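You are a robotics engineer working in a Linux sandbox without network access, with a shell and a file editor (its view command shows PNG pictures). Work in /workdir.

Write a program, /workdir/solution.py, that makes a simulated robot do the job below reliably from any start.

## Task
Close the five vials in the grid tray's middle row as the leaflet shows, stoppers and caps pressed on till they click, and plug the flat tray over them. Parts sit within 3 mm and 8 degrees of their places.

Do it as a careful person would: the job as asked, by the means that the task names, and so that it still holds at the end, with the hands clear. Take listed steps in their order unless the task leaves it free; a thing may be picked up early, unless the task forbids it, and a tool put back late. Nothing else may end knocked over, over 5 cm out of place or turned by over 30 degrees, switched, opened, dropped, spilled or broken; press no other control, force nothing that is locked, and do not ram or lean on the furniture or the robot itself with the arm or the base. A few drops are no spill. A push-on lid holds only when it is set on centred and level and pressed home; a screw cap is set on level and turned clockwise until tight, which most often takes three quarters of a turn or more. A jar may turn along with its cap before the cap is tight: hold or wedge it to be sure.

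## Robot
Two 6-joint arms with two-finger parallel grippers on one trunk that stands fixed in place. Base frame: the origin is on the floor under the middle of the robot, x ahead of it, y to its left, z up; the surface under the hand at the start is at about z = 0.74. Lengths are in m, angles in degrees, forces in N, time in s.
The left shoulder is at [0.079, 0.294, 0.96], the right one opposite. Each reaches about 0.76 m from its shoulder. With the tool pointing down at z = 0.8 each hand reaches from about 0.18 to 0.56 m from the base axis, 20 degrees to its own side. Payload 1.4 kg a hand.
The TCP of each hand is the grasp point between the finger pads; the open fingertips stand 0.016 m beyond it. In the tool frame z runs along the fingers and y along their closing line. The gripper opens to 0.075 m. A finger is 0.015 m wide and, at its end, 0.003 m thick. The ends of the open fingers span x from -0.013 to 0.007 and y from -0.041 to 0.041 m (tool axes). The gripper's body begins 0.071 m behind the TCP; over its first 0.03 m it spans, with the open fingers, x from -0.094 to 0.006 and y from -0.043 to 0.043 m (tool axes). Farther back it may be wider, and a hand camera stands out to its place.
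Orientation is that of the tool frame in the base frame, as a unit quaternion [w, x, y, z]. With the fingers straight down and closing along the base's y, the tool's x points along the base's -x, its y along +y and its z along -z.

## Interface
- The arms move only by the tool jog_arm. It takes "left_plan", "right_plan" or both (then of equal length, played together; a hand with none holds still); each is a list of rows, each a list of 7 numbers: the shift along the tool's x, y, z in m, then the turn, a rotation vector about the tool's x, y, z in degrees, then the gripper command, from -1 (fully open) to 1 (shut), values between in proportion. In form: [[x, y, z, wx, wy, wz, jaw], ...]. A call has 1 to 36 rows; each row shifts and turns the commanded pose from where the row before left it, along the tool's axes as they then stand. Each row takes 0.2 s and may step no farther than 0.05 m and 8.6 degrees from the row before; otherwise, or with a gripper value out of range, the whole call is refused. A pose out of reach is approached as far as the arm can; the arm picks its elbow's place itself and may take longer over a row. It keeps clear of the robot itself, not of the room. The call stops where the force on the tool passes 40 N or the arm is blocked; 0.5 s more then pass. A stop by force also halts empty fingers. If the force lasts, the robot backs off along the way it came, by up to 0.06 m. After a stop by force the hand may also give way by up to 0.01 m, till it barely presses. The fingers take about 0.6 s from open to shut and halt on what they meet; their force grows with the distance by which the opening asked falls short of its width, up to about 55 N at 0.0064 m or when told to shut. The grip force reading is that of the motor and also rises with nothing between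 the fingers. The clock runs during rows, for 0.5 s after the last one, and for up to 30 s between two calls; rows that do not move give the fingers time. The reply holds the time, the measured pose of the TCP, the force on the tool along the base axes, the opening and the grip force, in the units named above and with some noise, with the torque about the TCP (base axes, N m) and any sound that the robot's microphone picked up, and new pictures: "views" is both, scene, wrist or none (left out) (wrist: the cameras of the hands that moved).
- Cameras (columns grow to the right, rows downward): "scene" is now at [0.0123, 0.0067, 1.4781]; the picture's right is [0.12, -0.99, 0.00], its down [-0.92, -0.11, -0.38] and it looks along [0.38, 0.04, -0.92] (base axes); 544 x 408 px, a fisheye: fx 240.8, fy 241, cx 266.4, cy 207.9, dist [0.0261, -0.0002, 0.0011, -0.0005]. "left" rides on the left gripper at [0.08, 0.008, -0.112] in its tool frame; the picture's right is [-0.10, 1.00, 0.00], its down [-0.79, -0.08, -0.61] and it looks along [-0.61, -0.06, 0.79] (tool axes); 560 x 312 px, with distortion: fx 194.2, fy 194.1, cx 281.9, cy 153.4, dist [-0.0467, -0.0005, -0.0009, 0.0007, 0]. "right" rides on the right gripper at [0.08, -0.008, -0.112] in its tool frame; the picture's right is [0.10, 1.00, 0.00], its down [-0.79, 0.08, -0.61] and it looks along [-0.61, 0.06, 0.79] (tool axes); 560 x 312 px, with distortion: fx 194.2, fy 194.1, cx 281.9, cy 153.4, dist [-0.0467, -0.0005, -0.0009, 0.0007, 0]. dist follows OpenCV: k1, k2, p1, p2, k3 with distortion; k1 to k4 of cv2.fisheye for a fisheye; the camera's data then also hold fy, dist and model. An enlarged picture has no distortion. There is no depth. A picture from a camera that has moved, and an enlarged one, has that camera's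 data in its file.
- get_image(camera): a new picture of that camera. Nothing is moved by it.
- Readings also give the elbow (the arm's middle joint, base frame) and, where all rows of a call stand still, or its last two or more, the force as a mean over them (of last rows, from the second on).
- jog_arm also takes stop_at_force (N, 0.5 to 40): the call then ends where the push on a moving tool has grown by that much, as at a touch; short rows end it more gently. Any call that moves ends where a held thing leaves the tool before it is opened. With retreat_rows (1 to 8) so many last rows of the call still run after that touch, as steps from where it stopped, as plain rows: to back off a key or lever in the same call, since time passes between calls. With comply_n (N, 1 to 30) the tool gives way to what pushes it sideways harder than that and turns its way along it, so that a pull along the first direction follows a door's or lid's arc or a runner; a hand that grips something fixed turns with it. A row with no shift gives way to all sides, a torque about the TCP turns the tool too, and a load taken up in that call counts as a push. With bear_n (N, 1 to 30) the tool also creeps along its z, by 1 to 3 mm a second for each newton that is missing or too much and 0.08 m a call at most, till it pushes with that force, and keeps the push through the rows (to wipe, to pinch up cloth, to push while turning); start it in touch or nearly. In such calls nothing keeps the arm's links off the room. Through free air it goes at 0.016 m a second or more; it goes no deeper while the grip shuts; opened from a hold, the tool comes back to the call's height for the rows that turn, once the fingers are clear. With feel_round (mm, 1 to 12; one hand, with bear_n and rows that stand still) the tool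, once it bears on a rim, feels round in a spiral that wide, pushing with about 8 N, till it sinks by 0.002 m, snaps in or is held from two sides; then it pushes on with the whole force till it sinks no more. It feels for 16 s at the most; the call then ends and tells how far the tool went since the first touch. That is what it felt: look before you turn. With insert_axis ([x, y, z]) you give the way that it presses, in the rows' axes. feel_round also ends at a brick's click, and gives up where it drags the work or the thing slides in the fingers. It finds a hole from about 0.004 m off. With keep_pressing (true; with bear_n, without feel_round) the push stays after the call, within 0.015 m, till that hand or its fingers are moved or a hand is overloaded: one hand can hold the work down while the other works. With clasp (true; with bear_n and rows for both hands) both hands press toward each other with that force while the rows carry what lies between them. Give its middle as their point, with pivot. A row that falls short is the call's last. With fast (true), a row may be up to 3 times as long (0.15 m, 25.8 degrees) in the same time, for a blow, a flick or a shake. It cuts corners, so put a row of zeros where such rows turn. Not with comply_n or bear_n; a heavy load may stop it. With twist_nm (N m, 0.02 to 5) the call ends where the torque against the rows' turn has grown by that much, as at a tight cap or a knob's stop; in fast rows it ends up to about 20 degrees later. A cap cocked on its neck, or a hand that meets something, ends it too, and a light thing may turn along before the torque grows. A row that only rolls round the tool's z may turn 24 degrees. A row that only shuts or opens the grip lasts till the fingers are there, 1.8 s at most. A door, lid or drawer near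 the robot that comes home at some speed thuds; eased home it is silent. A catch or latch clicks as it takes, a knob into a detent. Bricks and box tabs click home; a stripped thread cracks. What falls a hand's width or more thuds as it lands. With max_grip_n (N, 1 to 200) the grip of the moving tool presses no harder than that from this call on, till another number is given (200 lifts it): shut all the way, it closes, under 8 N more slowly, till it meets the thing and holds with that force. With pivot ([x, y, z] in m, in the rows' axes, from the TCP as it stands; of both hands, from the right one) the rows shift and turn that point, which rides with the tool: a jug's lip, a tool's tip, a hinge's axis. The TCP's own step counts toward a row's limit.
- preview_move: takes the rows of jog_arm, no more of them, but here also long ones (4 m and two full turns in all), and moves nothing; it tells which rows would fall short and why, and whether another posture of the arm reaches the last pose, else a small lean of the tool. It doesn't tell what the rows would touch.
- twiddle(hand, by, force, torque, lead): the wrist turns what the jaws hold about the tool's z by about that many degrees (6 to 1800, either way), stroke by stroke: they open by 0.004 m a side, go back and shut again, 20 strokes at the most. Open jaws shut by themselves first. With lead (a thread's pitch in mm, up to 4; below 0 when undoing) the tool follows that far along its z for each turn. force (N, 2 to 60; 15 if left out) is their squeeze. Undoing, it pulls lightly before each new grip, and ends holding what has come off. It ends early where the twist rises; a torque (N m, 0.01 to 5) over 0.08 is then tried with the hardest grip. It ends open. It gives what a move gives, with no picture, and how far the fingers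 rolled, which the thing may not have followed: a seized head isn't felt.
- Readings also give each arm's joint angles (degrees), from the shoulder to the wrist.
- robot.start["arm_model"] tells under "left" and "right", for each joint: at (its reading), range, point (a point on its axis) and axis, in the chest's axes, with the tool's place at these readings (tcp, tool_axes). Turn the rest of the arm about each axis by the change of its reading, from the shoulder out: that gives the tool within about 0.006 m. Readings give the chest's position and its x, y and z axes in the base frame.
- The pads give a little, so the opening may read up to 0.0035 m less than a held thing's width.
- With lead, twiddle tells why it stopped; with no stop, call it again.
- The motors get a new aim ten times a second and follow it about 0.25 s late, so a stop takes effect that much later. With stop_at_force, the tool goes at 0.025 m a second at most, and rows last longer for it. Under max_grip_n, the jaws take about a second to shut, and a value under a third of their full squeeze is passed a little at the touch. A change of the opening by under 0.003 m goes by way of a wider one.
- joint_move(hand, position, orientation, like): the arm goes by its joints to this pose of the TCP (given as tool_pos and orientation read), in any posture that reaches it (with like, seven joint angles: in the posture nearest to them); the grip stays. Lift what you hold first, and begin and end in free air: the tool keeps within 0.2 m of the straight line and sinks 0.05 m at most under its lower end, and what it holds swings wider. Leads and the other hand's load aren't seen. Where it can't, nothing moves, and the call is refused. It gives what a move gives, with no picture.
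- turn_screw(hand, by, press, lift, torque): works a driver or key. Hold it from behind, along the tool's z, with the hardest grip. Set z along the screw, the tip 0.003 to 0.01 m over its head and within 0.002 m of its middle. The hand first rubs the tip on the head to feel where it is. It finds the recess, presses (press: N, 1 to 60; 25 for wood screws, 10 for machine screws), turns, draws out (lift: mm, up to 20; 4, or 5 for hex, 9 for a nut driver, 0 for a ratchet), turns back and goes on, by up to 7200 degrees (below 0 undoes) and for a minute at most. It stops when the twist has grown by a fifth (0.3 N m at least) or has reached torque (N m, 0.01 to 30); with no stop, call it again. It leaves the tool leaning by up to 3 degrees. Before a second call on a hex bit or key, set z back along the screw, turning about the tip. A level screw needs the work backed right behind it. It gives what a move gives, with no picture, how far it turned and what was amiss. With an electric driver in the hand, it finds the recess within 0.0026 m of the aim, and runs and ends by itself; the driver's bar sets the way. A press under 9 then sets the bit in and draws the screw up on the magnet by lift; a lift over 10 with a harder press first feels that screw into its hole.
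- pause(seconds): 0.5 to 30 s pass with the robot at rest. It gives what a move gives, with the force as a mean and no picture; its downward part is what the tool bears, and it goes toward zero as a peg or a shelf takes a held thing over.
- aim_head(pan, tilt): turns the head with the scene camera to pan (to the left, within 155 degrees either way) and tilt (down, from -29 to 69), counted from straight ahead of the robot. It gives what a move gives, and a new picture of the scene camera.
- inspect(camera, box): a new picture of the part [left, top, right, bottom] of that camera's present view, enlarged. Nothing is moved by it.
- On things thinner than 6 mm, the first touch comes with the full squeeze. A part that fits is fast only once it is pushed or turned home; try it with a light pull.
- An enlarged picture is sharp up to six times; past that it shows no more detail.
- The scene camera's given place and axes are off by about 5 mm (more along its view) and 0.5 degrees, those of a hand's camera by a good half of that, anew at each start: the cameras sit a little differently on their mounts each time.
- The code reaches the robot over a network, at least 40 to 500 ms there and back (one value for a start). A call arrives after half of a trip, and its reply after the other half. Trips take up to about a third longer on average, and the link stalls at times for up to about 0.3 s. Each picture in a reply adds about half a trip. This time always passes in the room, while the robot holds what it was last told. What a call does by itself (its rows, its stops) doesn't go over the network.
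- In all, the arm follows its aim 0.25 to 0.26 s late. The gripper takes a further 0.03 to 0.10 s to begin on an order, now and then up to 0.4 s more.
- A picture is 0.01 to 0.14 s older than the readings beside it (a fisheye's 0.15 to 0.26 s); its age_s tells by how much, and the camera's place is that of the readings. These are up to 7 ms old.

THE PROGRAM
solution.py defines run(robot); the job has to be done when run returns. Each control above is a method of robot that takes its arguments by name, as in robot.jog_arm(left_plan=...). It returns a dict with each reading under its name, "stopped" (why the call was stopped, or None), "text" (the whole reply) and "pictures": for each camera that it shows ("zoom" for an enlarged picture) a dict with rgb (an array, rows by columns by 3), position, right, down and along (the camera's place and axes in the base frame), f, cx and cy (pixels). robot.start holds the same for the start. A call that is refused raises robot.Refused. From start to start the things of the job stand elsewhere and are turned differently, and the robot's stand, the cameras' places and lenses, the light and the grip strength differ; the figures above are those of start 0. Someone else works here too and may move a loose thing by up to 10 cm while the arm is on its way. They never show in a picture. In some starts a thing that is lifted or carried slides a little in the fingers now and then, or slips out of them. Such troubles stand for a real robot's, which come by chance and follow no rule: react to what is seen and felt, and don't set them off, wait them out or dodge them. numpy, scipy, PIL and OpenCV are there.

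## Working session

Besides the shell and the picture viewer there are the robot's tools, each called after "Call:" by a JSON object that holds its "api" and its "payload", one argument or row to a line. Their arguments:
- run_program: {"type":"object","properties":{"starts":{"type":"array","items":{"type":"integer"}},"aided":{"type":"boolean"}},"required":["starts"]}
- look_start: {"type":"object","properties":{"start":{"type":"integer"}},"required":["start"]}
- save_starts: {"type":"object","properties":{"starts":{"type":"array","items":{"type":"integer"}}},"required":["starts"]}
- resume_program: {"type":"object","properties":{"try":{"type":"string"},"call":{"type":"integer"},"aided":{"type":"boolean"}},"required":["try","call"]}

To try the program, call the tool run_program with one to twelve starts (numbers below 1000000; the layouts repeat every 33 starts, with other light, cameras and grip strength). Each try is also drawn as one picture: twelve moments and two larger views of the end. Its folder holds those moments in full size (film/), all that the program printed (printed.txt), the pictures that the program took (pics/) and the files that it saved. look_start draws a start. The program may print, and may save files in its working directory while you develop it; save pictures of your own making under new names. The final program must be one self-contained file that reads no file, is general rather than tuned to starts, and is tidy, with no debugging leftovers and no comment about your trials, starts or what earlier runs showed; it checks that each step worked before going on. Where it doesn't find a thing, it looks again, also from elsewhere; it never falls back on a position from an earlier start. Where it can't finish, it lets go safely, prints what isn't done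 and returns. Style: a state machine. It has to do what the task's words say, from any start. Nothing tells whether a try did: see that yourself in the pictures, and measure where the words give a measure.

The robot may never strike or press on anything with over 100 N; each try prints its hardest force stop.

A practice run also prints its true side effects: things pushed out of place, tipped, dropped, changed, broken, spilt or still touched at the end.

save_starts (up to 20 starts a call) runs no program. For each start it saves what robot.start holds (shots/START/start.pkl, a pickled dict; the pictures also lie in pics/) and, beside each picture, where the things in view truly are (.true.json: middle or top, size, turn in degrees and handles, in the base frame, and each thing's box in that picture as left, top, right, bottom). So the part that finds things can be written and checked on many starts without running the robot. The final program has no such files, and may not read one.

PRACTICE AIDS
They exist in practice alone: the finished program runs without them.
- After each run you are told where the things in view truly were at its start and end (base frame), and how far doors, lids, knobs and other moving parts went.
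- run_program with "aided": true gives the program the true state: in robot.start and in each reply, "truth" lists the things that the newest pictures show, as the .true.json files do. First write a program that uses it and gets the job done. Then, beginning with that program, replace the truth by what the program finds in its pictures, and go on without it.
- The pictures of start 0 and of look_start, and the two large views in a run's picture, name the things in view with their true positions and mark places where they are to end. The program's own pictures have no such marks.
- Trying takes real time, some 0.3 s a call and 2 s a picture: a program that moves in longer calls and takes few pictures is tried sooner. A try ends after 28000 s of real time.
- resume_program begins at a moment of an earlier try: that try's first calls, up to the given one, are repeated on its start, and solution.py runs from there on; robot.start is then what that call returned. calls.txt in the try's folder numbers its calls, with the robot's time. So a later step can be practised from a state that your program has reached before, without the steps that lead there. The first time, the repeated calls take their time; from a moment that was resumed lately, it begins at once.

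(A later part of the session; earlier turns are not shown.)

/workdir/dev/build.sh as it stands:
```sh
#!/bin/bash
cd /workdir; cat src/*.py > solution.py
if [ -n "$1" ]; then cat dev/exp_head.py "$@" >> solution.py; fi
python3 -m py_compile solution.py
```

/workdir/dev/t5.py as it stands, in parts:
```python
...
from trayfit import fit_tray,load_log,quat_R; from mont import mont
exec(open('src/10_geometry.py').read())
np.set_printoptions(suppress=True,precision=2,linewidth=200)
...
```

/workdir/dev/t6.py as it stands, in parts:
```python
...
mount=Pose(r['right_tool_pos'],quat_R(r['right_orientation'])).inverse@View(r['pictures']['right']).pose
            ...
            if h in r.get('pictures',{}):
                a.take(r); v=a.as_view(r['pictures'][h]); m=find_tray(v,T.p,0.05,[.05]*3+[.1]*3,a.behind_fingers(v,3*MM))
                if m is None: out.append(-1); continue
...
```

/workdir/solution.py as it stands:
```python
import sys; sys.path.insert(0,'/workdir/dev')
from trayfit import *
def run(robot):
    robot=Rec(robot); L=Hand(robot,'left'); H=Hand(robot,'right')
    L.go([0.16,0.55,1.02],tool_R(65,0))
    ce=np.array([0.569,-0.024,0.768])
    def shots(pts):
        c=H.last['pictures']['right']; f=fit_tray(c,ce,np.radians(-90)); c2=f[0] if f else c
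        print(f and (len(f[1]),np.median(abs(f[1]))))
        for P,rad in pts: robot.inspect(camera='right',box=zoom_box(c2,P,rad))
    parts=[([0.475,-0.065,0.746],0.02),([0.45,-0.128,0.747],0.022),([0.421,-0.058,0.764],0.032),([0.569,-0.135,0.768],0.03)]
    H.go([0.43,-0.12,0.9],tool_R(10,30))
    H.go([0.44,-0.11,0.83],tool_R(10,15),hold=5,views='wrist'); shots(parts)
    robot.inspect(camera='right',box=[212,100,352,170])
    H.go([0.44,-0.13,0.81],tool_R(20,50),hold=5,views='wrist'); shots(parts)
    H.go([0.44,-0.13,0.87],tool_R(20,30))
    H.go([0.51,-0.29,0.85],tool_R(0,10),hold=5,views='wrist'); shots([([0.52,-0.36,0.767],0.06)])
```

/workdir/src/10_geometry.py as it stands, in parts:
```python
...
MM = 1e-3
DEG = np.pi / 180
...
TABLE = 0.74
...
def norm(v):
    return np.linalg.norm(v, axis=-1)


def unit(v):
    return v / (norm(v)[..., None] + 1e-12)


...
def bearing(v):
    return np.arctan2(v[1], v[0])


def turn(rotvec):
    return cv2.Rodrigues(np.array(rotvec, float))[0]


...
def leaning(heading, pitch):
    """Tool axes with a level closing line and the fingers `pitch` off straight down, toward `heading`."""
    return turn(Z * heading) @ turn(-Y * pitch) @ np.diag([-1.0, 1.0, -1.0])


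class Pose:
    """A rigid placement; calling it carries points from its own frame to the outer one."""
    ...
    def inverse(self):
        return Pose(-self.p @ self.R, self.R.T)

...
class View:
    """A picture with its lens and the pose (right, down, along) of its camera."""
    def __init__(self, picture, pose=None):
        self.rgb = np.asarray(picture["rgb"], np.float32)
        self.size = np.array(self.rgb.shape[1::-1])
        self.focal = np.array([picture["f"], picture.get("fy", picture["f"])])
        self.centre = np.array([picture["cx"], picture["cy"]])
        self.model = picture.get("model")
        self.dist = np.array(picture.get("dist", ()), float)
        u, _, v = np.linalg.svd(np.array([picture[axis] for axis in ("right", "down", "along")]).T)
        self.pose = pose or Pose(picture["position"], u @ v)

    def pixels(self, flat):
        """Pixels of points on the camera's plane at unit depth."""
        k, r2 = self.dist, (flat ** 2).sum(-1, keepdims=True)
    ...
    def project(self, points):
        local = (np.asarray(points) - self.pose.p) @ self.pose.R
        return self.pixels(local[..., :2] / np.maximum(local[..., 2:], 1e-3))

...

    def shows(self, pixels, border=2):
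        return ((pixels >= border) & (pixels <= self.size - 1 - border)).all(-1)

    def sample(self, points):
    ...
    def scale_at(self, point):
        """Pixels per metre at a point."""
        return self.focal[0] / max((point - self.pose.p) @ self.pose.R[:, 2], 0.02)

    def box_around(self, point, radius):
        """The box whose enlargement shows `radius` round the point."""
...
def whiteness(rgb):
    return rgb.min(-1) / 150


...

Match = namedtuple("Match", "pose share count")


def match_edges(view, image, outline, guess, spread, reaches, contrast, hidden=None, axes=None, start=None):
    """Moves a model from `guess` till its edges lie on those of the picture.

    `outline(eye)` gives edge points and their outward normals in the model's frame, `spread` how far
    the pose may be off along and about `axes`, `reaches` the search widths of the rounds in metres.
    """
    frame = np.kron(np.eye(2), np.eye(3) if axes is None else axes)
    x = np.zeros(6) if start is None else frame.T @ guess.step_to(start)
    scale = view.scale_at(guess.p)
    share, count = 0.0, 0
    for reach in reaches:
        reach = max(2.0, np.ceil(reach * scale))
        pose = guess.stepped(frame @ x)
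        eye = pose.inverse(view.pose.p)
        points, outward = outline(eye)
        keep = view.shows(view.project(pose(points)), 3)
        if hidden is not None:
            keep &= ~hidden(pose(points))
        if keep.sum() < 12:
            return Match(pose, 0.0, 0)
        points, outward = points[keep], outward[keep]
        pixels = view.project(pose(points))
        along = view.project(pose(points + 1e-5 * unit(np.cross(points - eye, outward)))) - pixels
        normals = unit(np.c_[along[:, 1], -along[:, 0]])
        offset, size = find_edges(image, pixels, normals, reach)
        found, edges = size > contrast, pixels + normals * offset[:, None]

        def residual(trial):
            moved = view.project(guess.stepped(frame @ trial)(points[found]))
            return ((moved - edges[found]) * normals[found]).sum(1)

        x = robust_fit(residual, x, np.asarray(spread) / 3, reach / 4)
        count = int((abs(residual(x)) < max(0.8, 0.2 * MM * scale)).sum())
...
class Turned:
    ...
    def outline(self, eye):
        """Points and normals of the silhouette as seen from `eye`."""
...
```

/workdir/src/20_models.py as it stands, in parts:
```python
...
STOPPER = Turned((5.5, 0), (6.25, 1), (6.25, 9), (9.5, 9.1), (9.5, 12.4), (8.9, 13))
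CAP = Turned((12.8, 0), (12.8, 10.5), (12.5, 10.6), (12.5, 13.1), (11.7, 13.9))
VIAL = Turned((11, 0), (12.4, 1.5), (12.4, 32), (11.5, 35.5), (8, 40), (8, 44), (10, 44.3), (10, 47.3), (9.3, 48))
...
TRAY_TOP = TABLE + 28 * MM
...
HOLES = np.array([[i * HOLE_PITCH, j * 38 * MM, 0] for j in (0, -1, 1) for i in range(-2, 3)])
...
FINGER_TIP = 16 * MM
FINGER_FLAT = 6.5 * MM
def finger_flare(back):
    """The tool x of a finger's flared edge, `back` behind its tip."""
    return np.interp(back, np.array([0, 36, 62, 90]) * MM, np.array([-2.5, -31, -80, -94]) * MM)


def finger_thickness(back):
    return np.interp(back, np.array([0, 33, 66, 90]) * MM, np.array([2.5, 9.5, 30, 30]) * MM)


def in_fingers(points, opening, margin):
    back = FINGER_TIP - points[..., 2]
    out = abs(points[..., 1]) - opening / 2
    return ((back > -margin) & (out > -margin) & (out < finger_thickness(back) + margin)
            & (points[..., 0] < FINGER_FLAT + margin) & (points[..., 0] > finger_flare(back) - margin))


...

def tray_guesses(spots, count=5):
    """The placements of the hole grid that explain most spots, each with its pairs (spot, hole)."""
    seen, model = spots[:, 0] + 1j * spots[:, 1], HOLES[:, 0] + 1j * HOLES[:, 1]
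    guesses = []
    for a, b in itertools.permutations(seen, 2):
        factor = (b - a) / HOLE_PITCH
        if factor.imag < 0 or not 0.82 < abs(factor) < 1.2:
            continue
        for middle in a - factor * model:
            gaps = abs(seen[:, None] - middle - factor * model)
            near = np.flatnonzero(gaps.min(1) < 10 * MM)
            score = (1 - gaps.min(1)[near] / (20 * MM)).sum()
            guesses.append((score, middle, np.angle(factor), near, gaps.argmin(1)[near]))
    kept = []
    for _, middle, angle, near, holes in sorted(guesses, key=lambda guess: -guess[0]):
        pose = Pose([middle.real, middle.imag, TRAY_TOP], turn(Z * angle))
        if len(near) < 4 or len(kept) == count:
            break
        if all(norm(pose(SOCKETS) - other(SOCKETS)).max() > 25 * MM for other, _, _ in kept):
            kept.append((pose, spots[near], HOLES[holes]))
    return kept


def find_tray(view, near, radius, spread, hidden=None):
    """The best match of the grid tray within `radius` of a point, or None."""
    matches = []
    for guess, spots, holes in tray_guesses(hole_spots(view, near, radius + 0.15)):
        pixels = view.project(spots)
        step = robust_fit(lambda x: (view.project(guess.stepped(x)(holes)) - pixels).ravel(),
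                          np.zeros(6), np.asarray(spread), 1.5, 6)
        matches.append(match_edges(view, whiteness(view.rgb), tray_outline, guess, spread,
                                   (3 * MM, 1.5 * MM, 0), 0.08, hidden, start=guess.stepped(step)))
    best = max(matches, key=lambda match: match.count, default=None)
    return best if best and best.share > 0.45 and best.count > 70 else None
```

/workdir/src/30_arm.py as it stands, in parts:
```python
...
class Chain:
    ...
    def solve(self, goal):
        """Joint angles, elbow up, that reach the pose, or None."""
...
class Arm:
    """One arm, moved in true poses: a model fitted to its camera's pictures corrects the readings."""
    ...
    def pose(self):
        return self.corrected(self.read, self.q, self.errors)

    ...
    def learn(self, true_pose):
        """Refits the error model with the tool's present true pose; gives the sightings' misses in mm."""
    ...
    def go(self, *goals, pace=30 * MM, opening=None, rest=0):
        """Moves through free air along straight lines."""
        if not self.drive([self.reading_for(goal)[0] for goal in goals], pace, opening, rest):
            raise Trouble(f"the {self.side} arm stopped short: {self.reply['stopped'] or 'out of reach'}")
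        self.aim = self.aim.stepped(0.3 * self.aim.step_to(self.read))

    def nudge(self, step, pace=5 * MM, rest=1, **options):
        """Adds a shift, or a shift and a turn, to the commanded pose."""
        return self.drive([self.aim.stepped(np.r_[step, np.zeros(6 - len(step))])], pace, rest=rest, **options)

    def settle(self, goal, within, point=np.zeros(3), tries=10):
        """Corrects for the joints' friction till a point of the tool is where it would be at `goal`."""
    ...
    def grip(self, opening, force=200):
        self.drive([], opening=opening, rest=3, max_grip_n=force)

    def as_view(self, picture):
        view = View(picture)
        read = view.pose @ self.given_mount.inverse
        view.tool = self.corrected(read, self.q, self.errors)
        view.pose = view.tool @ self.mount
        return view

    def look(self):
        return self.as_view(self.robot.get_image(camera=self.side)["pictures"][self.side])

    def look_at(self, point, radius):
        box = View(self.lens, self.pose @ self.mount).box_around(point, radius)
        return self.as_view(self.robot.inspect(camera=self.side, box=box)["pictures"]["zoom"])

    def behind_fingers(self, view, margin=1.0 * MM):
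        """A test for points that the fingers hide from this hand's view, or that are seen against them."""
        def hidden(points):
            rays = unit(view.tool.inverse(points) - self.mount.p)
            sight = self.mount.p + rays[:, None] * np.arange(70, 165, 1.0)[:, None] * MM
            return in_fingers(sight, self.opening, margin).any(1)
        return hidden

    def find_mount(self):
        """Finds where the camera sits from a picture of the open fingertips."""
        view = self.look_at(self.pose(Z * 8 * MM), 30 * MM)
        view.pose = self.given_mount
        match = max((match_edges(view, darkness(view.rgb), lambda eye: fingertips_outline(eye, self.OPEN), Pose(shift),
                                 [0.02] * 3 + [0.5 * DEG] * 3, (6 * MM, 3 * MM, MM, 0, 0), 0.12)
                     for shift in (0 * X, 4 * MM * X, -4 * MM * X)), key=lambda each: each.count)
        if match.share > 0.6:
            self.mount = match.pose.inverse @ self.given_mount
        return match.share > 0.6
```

View /workdir/pics/a.png

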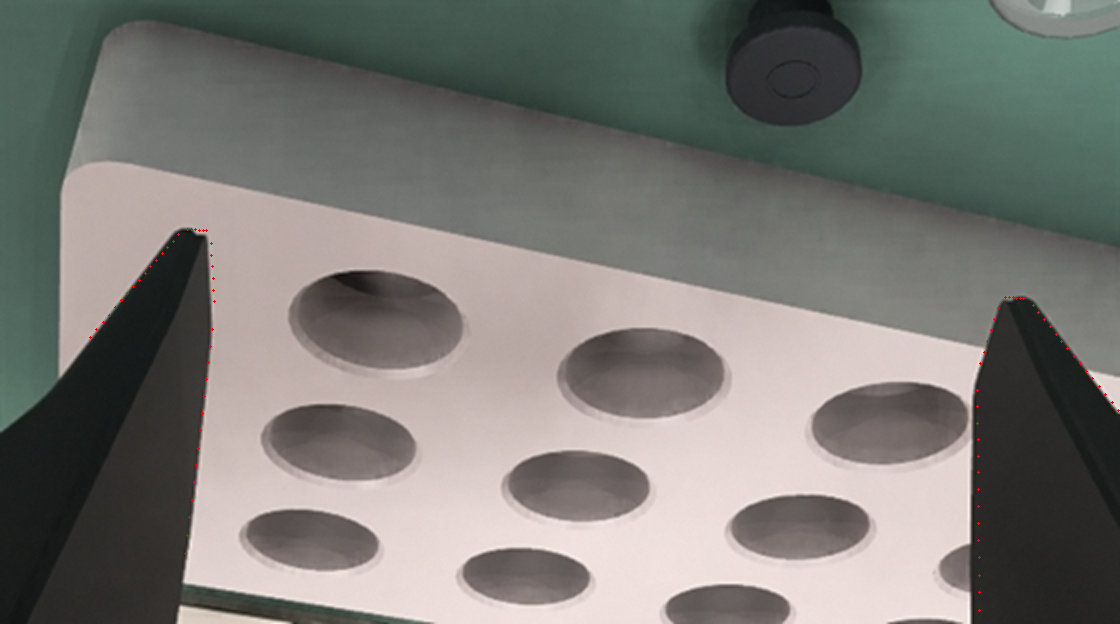

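```bash
cd /workdir; cat > dev/ed.py <<'EOF'
def sub(path,*pairs):
    s=open(path).read()
    for a,b in zip(pairs[::2],pairs[1::2]):
        assert s.count(a)==1,(s.count(a),a)
        s=s.replace(a,b)
    open(path,'w').write(s)
def between(path,a,b,new):
    s=open(path).read(); i=s.index(a); j=s.index(b,i) if b else len(s)
    open(path,'w').write(s[:i]+new+s[j:])
EOF
python3 - <<'EOF'
import sys; sys.path.insert(0,'dev')
from ed import *
G,M,A='src/10_geometry.py','src/20_models.py','src/30_arm.py'
sub(G,"""        self.pose = pose or Pose(picture["position"], u @ v)
""","""        self.pose = pose or Pose(picture["position"], u @ v)
        self.clear = np.pad(np.ones(self.size[::-1] - 6, np.uint8), 3)
        self.tool = None
""",
"""    def shows(self, pixels, border=2):
        return ((pixels >= border) & (pixels <= self.size - 1 - border)).all(-1)
""","""    def shows(self, pixels):
        at = np.clip(pixels + 0.5, 0, self.size - 1).astype(int)
        return self.clear[at[..., 1], at[..., 0]] > 0

    def mask(self, corners):
        \"\"\"Leaves the part of the picture that a convex body takes up out of all matching.\"\"\"
        pixels = self.project(corners).clip(-5000, 5000).round().astype(np.int32)
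        cv2.fillConvexPoly(self.clear, cv2.convexHull(pixels), 0)
""",
"contrast, hidden=None, axes","contrast, axes",
"""        keep = view.shows(view.project(pose(points)), 3)
        if hidden is not None:
            keep &= ~hidden(pose(points))
        if keep.sum() < 12:
            return Match(pose, 0.0, 0)
        points, outward = points[keep], outward[keep]
        pixels = view.project(pose(points))
        along = view.project(pose(points + 1e-5 * unit(np.cross(points - eye, outward)))) - pixels
        normals = unit(np.c_[along[:, 1], -along[:, 0]])
""","""        keep = view.shows(pixels)
        if keep.sum() < 12:
            return Match(pose, 0.0, 0)
        points, pixels, normals = points[keep], pixels[keep], normals[keep]
""",
"""        eye = pose.inverse(view.pose.p)
        points, outward = outline(eye)
""","""        points, pixels, normals = drawn(view, outline, pose)
""",
'''Match = namedtuple("Match", "pose share count")
''','''def drawn(view, outline, pose):
    """A model's edge points, their pixels and their outward normals in the picture."""
    eye = pose.inverse(view.pose.p)
    points, outward = outline(eye)
    pixels = view.project(pose(points))
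    along = view.project(pose(points + 1e-5 * unit(np.cross(points - eye, outward)))) - pixels
    return points, pixels, unit(np.c_[along[:, 1], -along[:, 0]])


def seek(view, image, outline, guess, radius, contrast):
    """Shifts a model across the line of sight, by `radius` at most, to where most of its edges are met."""
    scale = view.scale_at(guess.p)
    smooth = cv2.GaussianBlur(image, (0, 0), 0.8)
    slope = np.stack(np.gradient(smooth)[::-1], -1) * view.clear[..., None]
    slope = cv2.GaussianBlur(slope / (norm(slope)[..., None] + contrast), (0, 0), 0.6 * MM * scale)
    _, pixels, normals = drawn(view, outline, guess)
    steps = np.arange(-radius, radius, 0.7 * MM)
    shifts = np.stack(np.meshgrid(steps, steps), -1).reshape(-1, 2)
    at = np.clip(pixels + shifts[:, None] * scale + 0.5, 0, view.size - 1).astype(int)
    score = -(slope[at[..., 1], at[..., 0]] * normals).sum((1, 2)) * (1 - 0.2 * (norm(shifts) / radius) ** 2)
    return guess + view.pose.R[:, :2] @ shifts[score.argmax()]


class Match(namedtuple("Match", "pose share count")):
    """A fitted pose, with the share and the number of the model's edge points that the picture bears out."""

    @property
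    def merit(self):
        return self.count * self.share
''')
sub(M,"""def in_fingers(points, opening, margin):
    back = FINGER_TIP - points[..., 2]
    out = abs(points[..., 1]) - opening / 2
    return ((back > -margin) & (out > -margin) & (out < finger_thickness(back) + margin)
            & (points[..., 0] < FINGER_FLAT + margin) & (points[..., 0] > finger_flare(back) - margin))
""",'''def finger_slabs(opening, margin):
    """Corners of the convex pieces of both fingers, in the tool's frame."""
    backs = np.array([0, 33, 48, 62, 88]) * MM - margin
    return [np.array([[x, side * (opening / 2 + y), FINGER_TIP - back] for back in pair
                      for x in (finger_flare(back) - margin, FINGER_FLAT + margin)
                      for y in (-margin, finger_thickness(back) + margin)])
            for side in (-1, 1) for pair in zip(backs, backs[1:])]
''',
"def tray_guesses(spots, count=5):","def tray_guesses(spots, expected, count=8):",
"score = (1 - gaps.min(1)[near] / (20 * MM)).sum()","score = (1 - gaps.min(1)[near] / (20 * MM)).sum() - 10 * abs(middle - complex(*expected[:2]))",
"spread, hidden=None):","spread):","radius + 0.15)):","radius + 0.15), near):","0.08, hidden, start","0.08, start",
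"key=lambda match: match.count","key=lambda match: match.merit")
between(A,"    def behind_fingers","    def find_mount","")
sub(A,"""        view.pose = view.tool @ self.mount
        return view
""","""        view.pose = view.tool @ self.mount
        for slab in finger_slabs(self.opening, 0.8 * MM):
            view.mask(view.tool(slab))
        return view
""","""    def look_at(self, point, radius):
        box = View(self.lens, self.pose @ self.mount).box_around(point, radius)
        return self.as_view(self.robot.inspect(camera=self.side, box=box)["pictures"]["zoom"])
""","""    def enlarge(self, point, radius):
        box = View(self.lens, self.pose @ self.mount).box_around(point, radius)
        return self.robot.inspect(camera=self.side, box=box)["pictures"]["zoom"]

    def look_at(self, point, radius):
        return self.as_view(self.enlarge(point, radius))
""","""        view = self.look_at(self.pose(Z * 8 * MM), 30 * MM)
        view.pose = self.given_mount
""","""        view = View(self.enlarge(self.pose(Z * 8 * MM), 32 * MM), self.given_mount)
""")
sub('dev/t6.py',",a.behind_fingers(v,3*MM)","")
EOF
python3 dev/t6.py
cat > dev/e_common.py <<'EOF'
def setup(robot,sides):
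    A={h:Arm(robot,h) for h in ('left','right')}
    park={'left':Pose([0.16,0.55,1.0],leaning(65*DEG,10*DEG)),'right':Pose([0.16,-0.55,1.0],leaning(-65*DEG,10*DEG))}
    for h in A: A[h].go(park[h])
    r=robot.aim_head(pan=0,tilt=66); S=View(r['pictures']['scene'])
    TR={(t['name'],tuple(t['centre'])):t for t in r['truth']+robot.start['truth']}
    t=[t for t in TR.values() if 'grid' in t['name']][0]
    v=View(robot.inspect(camera='scene',box=S.box_around(np.array(t['centre']),0.16))['pictures']['zoom'])
    m=find_tray(v,np.array(t['centre']),0.05,[.05,.05,1e-4,1e-3,1e-3,.2]); T=m.pose; off=np.r_[(T.p-t['centre'])[:2],0]
    for h in sides:
        a=A[h]; out=[]
        for i,(dx,dy,z,dh,p) in enumerate(((-.08,0,.90,0,25),(-.07,.06,.84,-35,25),(-.05,-.05,.84,35,35),(-.02,0,.86,0,45),(-.12,0,.84,0,10),(-.05,0,.84,-20,30))):
            P=np.r_[T.p[:2]+[dx,dy],z]; hd=bearing(P-a.chain.points[0])
            while True:
                g=Pose(P,leaning(hd+dh*DEG,p*DEG)); q=a.chain.solve(g)
                if q is not None and q[2]>30*DEG and q[3]<80*DEG: break
                P=P-0.01*turn(Z*hd)@X
            a.go(g,rest=4)
            if i==0: print(h,'mount',a.find_mount(),(a.mount.p-a.given_mount.p)*1e3)
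            v=a.look(); m=find_tray(v,T.p,0.05,[.05]*3+[.1]*3)
            if m: out=a.learn(T@m.pose.inverse@v.tool)
        print(h,'cal',out,a.errors[:6]/DEG)
        a.go(a.pose+Z*0.04)
        if h!=sides[-1]: a.go(park[h])
    return A,T,[(k[0],np.r_[k[1][:2],TABLE]+off) for k in TR],park,S
KIND={'vial':(VIAL,vial_outline,greyness,0.04,29*MM,7*MM),'stopper':(STOPPER,STOPPER.outline,darkness,0.05,11*MM,5*MM),'cap':(CAP,CAP.outline,blueness,0.06,8*MM,5.5*MM)}
def pad_point(pitch,depth):
    """tool point `depth` above the lowest corner, in the middle of the pad's level section"""
    up=leaning(0,pitch).T@Z; back=np.linspace(0,.03,61)[:,None]; x=np.linspace(-.03,FINGER_FLAT,74)[None]
    P=np.stack(np.broadcast_arrays(x,0*x,FINGER_TIP-back),-1)[x>=finger_flare(back)]; h=P@up; h-=h.min()
    return P[abs(h-depth)<0.3*MM].mean(0)
def see(a,kind,guess,radius,spread,axes=None,search=None):
    sh,ol,feat,con,gh,dep=KIND[kind]
    v=a.look_at(guess(Z*sh.height/2),max(sh.height/2,sh.radius)+radius); im=feat(v.rgb)
    st=seek(v,im,ol,guess,search or radius,con)
    return match_edges(v,im,ol,guess,spread,(2*MM,MM,.5*MM,.3*MM),con,axes,st)
def pick(a,kind,p,heading,pitch,force=200):
    sh,ol,feat,con,gh,dep=KIND[kind]; R=leaning(heading,pitch); pp=pad_point(pitch,dep)
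    G=lambda p:Pose(p+Z*gh-R@pp,R)
    a.go(Pose(np.r_[G(p).p[:2],0.86],R),G(p)+Z*(sh.height-gh+0.02),opening=2*sh.radius+0.016,rest=3)
    m=see(a,kind,Pose(p),0.018,[.02,.02,.02,.01,.01,1e-4]); print(kind,'seen',(m.pose.p-p)*1e3,round(m.share,2),m.count); p=m.pose.p
    a.settle(G(p)+Z*(sh.height-gh+0.012),2*MM,pp,4)
    a.nudge(G(p).p+Z*3*MM-a.pose.p,pace=8*MM); a.settle(G(p)+Z*2*MM,1.5*MM,pp,4)
    m=see(a,kind,Pose(p),0.007,[.02,.02,.02,.01,.01,1e-4]); print('  near',(m.pose.p-p)*1e3,round(m.share,2),m.count); p=m.pose.p
    t=a.reply['t']; ok=a.settle(G(p),0.8*MM,pp); print('  settle',ok,round(a.reply['t']-t),(a.pose(pp)-G(p)(pp))*1e3)
    a.grip(0,force); m=see(a,kind,Pose(p),0.007,[.02,.02,.02,.1,.1,1e-4]); print('  gripped',a.opening,(m.pose.p-p)*1e3,round(m.pose.tilt/DEG,1),round(m.share,2),m.count)
    held=a.pose.inverse@m.pose
    a.go(a.pose+Z*0.02,Pose(np.r_[a.pose.p[:2],0.86],R),pace=0.02)
    return held
def tell(a,tag,ref,held):
    r=a.reply; print('   ',tag,((a.pose@held).p-ref)*1e3,'F',a.force,'w',a.opening,r['stopped'] or '',[l for l in r['text'].split('\n') if not l.startswith(('t:','left_','right_','chest','head pan')) and 'allow a turn' not in l] or '')
def truth(a,kind,ref):
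    r=a.robot.get_image(camera=a.side); t=min((t for t in r['truth'] if t['name'].endswith(kind)),key=lambda t:norm(np.array(t['centre'])-ref),default=None)
    print('    TRUTH',t and (t['centre'],t['tilt'],t['foot_top_z']),[t['centre'] for t in r['truth'] if 'grid' in t['name']])
def hover(a,kind,held,T,k,z,heading,pitch):
    R=leaning(heading,pitch); G=lambda T,held,dz:Pose(T(HOLES[k])+Z*(z+dz)-R@held.p,R)
    a.go(Pose(np.r_[G(T,held,0).p[:2],0.86],R),G(T,held,0.012),rest=3); a.settle(G(T,held,0.005),1.5*MM,held.p,4)
    v=a.look(); m=match_edges(v,whiteness(v.rgb),tray_outline,T,[.02,.02,.02,.02,.02,.1],(4*MM,2*MM,0,0),0.08)
    print('  tray',(m.pose(HOLES[k])-T(HOLES[k]))*1e3,round(m.pose.tilt/DEG,1),round(m.share,2),m.count); T=m.pose
    g=a.pose@held; m=see(a,kind,g,0.007,[.02,.02,.02,.1,.1,1e-4],search=0.004); print('  held',(m.pose.p-g.p)*1e3,round(m.pose.tilt/DEG,1),round(m.share,2),m.count)
    if m.share>0.6: held=a.pose.inverse@m.pose
    t=a.reply['t']; ok=a.settle(G(T,held,0.003),np.array([.5,.5,1.5])*MM,held.p,15); ref=T(HOLES[k])+Z*z; tell(a,f'settled {ok} {a.reply["t"]-t:.0f}',ref,held)
    return held,ref
EOF
cat > dev/e1.py <<'EOF'
def run(robot):
    robot=Rec(robot); A,T,things,park,S=setup(robot,('right','left')); a=A['left']; base=a.chain.points[0]
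    for k,pitch in ((3,20*DEG),(2,40*DEG)):
      for kind,z in (('vial',0),('stopper',None),('cap',None)):
        c=[t for t in things if t[0].endswith(kind)]; t=min(c,key=lambda t:norm(t[1]-base) if kind=='vial' else -min(norm(t[1]-0.07*unit(t[1]-base)*[1,1,0]-u[1]) for u in things if u[0].endswith('vial')))
        things=[u for u in things if u is not t]
        held=pick(a,kind,t[1],bearing(t[1]-base),pitch)
        hd=0.5*bearing(T(HOLES[k])-base)
        held,ref=hover(a,kind,held,T,k,top if z is None else z,hd,pitch); aim=a.aim
        for i in range(20):
            a.nudge(-Z*(3 if kind=='vial' else 2)*MM,rest=0); tell(a,'down',ref,held)
            if a.force[2]>8: break
        a.look_at(ref,0.025)
        a.nudge(Z*5*MM); a.grip(a.opening+8*MM); a.go(a.pose+Z*0.025,pace=0.01); truth(a,kind,ref); a.look_at(ref,0.025)
        if kind=='vial':
            r=robot.get_image(camera='left'); top=min((t for t in r['truth'] if t['name'].endswith(kind)),key=lambda t:norm(np.array(t['centre'])-ref))['foot_top_z'][1]-TRAY_TOP
        else:
            a.grip(4*MM); tip=Pose([FINGER_FLAT-MM,0,FINGER_TIP]); R=a.pose.R; G=Pose(ref+Z*0.016-R@tip.p,R); a.go(G); a.settle(G,MM,tip.p)
            for i in range(25):
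                a.nudge(-Z*3*MM,rest=0); tell(a,'press',ref,tip)
                if a.force[2]>31 or a.reply['stopped'] or 'click' in a.reply['text']: break
            a.go(G+Z*0.01,pace=0.01); truth(a,kind,ref); a.look_at(ref,0.025)
            if kind=='stopper': top+=4*MM
        a.go(Pose(np.r_[a.pose.p[:2],0.86],a.pose.R))
EOF
dev/build.sh dev/e_common.py dev/e1.py
```

```text
[ 0.14  4.04 -1.34] [ 0.15  0.19 -0.21] 0.573170731707317
5 left [11.9  2.6 -1.   2.7  3.   2.6  2.7  3.9  1.1  3.   1.   1.6  2.9  2.5  2.4  1.8  2.1  4.3  3.4  2.8  2.5 -1.   2.4  1.2  1.7  2.3  2.   1.7] 4.856078386306763
5 right [6.1 4.6 3.  2.4 3.7 1.3 2.2 1.3 2.8 1.1 2.5 2.4 2.1 1.9 5.3 3.6 3.3 0.9 5.  1.3 3.3 5.  3.2 1.2 1.2 1.4 1.7 1.9] 4.77664041519165
1 left [6.5 2.3 2.  3.3 0.7 3.5 2.  4.  0.3 2.3 2.1 3.3 4.1 1.5 2.3 3.4 1.7 1.6 2.3 2.8 1.7 2.4 2.6 0.9 2.5 1.7 2.4 3.1] 4.900688648223877
1 right [21.9  2.2  1.3  3.5  2.4  4.9  2.1  1.6  0.8  2.7 -1.   1.8  3.5 -1.   1.6  3.   1.6  1.   1.4  2.1  2.2  0.4  3.4  0.8  0.6  1.9  1.8  4.3] 4.972761869430542
```

Call:
{"api": "run_program", "payload": {
  "starts": [4],
  "aided": true
}}

```text
start 4: the program crashed; ended at 231 s after 210 calls; force stops 0; side effects: none; picture: runs/010_start4/film.png
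truly, at the start (base frame, m): long white grid tray middle [0.531, 0.056, 0.754], turned 94.0 degrees; powder vial middle [0.418, 0.342, 0.764], turned -56.0 degrees; powder vial middle [0.297, 0.387, 0.764], turned -107.0 degrees; powder vial middle [0.379, 0.258, 0.764], turned -41.0 degrees; powder vial middle [0.561, 0.39, 0.764], turned 99.0 degrees; powder vial middle [0.321, 0.254, 0.764], turned 176.0 degrees; flat white cover tray middle [0.52, -0.264, 0.774], turned -2.0 degrees; long grey stopper middle [0.464, 0.247, 0.746], turned -80.0 degrees; blue vial cap middle [0.392, -0.022, 0.747], turned 38.0 degrees; long grey stopper middle [0.421, 0.124, 0.746], turned 166.0 degrees; blue vial cap middle [0.329, 0.128, 0.747], turned 20.0 degrees; long grey stopper middle [0.426, 0.26, 0.746], turned -5.0 degrees; blue vial cap middle [0.311, -0.014, 0.747], turned -36.0 degrees; long grey stopper middle [0.428, -0.069, 0.746], turned 173.0 degrees; blue vial cap middle [0.343, 0.061, 0.747], turned -57.0 degrees; long grey stopper middle [0.535, 0.332, 0.746], turned 172.0 degrees
truly, at the end (base frame, m): long white grid tray middle [0.532, 0.055, 0.754], turned 94.0 degrees; powder vial middle [0.53, 0.099, 0.776], turned -139.0 degrees; powder vial middle [0.379, 0.258, 0.764], turned -41.0 degrees; powder vial middle [0.561, 0.39, 0.764], turned 99.0 degrees; flat white cover tray middle [0.52, -0.264, 0.774], turned -2.0 degrees; blue vial cap middle [0.529, 0.099, 0.801], turned 72.0 degrees; blue vial cap middle [0.329, 0.128, 0.747], turned 20.0 degrees; blue vial cap middle [0.311, -0.014, 0.747], turned -36.0 degrees; blue vial cap middle [0.343, 0.061, 0.747], turned -57.0 degrees; long grey stopper middle [0.535, 0.332, 0.746], turned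 172.0 degrees; blue vial cap middle [0.361, -0.077, 0.747], turned 93.0 degrees; agar dish middle [0.375, -0.445, 0.746], turned 90.0 degrees; agar dish middle [0.375, -0.375, 0.746], turned 90.0 degrees; agar dish middle [0.45, -0.48, 0.746], turned 90.0 degrees; agar dish middle [0.45, -0.41, 0.746], turned 90.0 degrees; sampler base middle [0.513, -0.64, 0.756], turned -90.0 degrees
3  3.8] F [ 4.3 -1.   1. ] w 0.024  
    down [ 0.2 -0.7  3.4] F [-0.3  1.1  1.9] w 0.024  
    down [ 0.  -0.3  1.5] F [ 0.3 -1.4  2.6] w 0.024  
    down [-0.4  0.  -0.2] F [0.1 0.  1.7] w 0.024  
    down [ 0.2 -0.9 -1.7] F [-0.6  0.7  2.1] w 0.024  
    down [ 0.6 -0.4 -2.9] F [-0.9  0.   2.7] w 0.024  
    down [ 0.5 -0.3 -5.2] F [-1.1  1.1  3.1] w 0.024  
    down [-0.1 -0.  -7.5] F [ 0.  -0.2  2.3] w 0.024  
    down [  0.3   0.2 -10.1] F [-0.8  0.3  3.1] w 0.024  
    down [  0.5   0.2 -10.5] F [-0.7  0.9  4.8] w 0.024  
    down [  1.2   0.2 -11.1] F [-1.5  0.8  7. ] w 0.024  
    down [  2.    0.  -12.2] F [-5.   2.   9.3] w 0.024  
    TRUTH ([0.529, 0.099, 0.801], 0, [0.794, 0.808]) [[0.532, 0.056, 0.754]]
    press [-1.8 -0.  13.4] F [ 7.6 -2.6  0.8] w 0.0042  
    press [-4.   1.3 10.6] F [ 5.2 -1.9 -0.4] w 0.0042  
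    press [-3.1  1.1  8.8] F [ 4.  -2.2  0.7] w 0.0042  
    press [-3.3  0.6  6.6] F [ 2.6 -1.3  1. ] w 0.0042  
    press [-3.2  0.5  4.9] F [ 0.9 -0.2  2.8] w 0.0042  
    press [-2.5  0.2  3.5] F [0.7 0.8 2.8] w 0.0042  
    press [-3.4  1.   0.8] F [ 1.8 -1.2  6.4] w 0.0042  
    press [-3.6  1.  -0.3] F [-7.5  3.8  6. ] w 0.0042  
    press [-3.7  0.8 -1.1] F [-1.7  0.3 10.5] w 0.0042  
    press [-3.9  1.4 -1.8] F [ 0.8 -1.1 17. ] w 0.0042  
    press [-4.   1.2 -2.7] F [-9.1  4.4 18.5] w 0.0042  
    press [-4.3  1.  -3.3] F [-3.7  1.7 22.6] w 0.0042  
    press [-4.   2.  -3.8] F [-4.   1.  26.9] w 0.0042  
    press [-4.6  2.4 -5.3] F [-5.1  1.6 28.8] w 0.0042  
    press [-5.7  2.1 -8. ] F [-5.2  2.  29.2] w 0.0042  
    press [ -6.1   2.6 -10.5] F [-8.8  3.1 31.6] w 0.0042  
    TRUTH ([0.529, 0.099, 0.801], 0, [0.794, 0.808]) [[0.532, 0.055, 0.754]]
Traceback (most recent call last):
  File "solution.py", line 693, in run
    held=pick(a,kind,t[1],bearing(t[1]-base),pitch)
  File "solution.py", line 663, in pick
    a.go(Pose(np.r_[G(p).p[:2],0.86],R),G(p)+Z*(sh.height-gh+0.02),opening=2*sh.radius+0.016,rest=3)
    ~~~~^^^^^^^^^^^^^^^^^^^^^^^^^^^^^^^^^^^^^^^^^^^^^^^^^^^^^^^^^^^^^^^^^^^^^^^^^^^^^^^^^^^^^^^^^^^^
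  File "solution.py", line 572, in go
    raise Trouble(f"the {self.side} arm stopped short: {self.reply['stopped'] or 'out of reach'}")
<run_path>.Trouble: the left arm stopped short: out of reach
```

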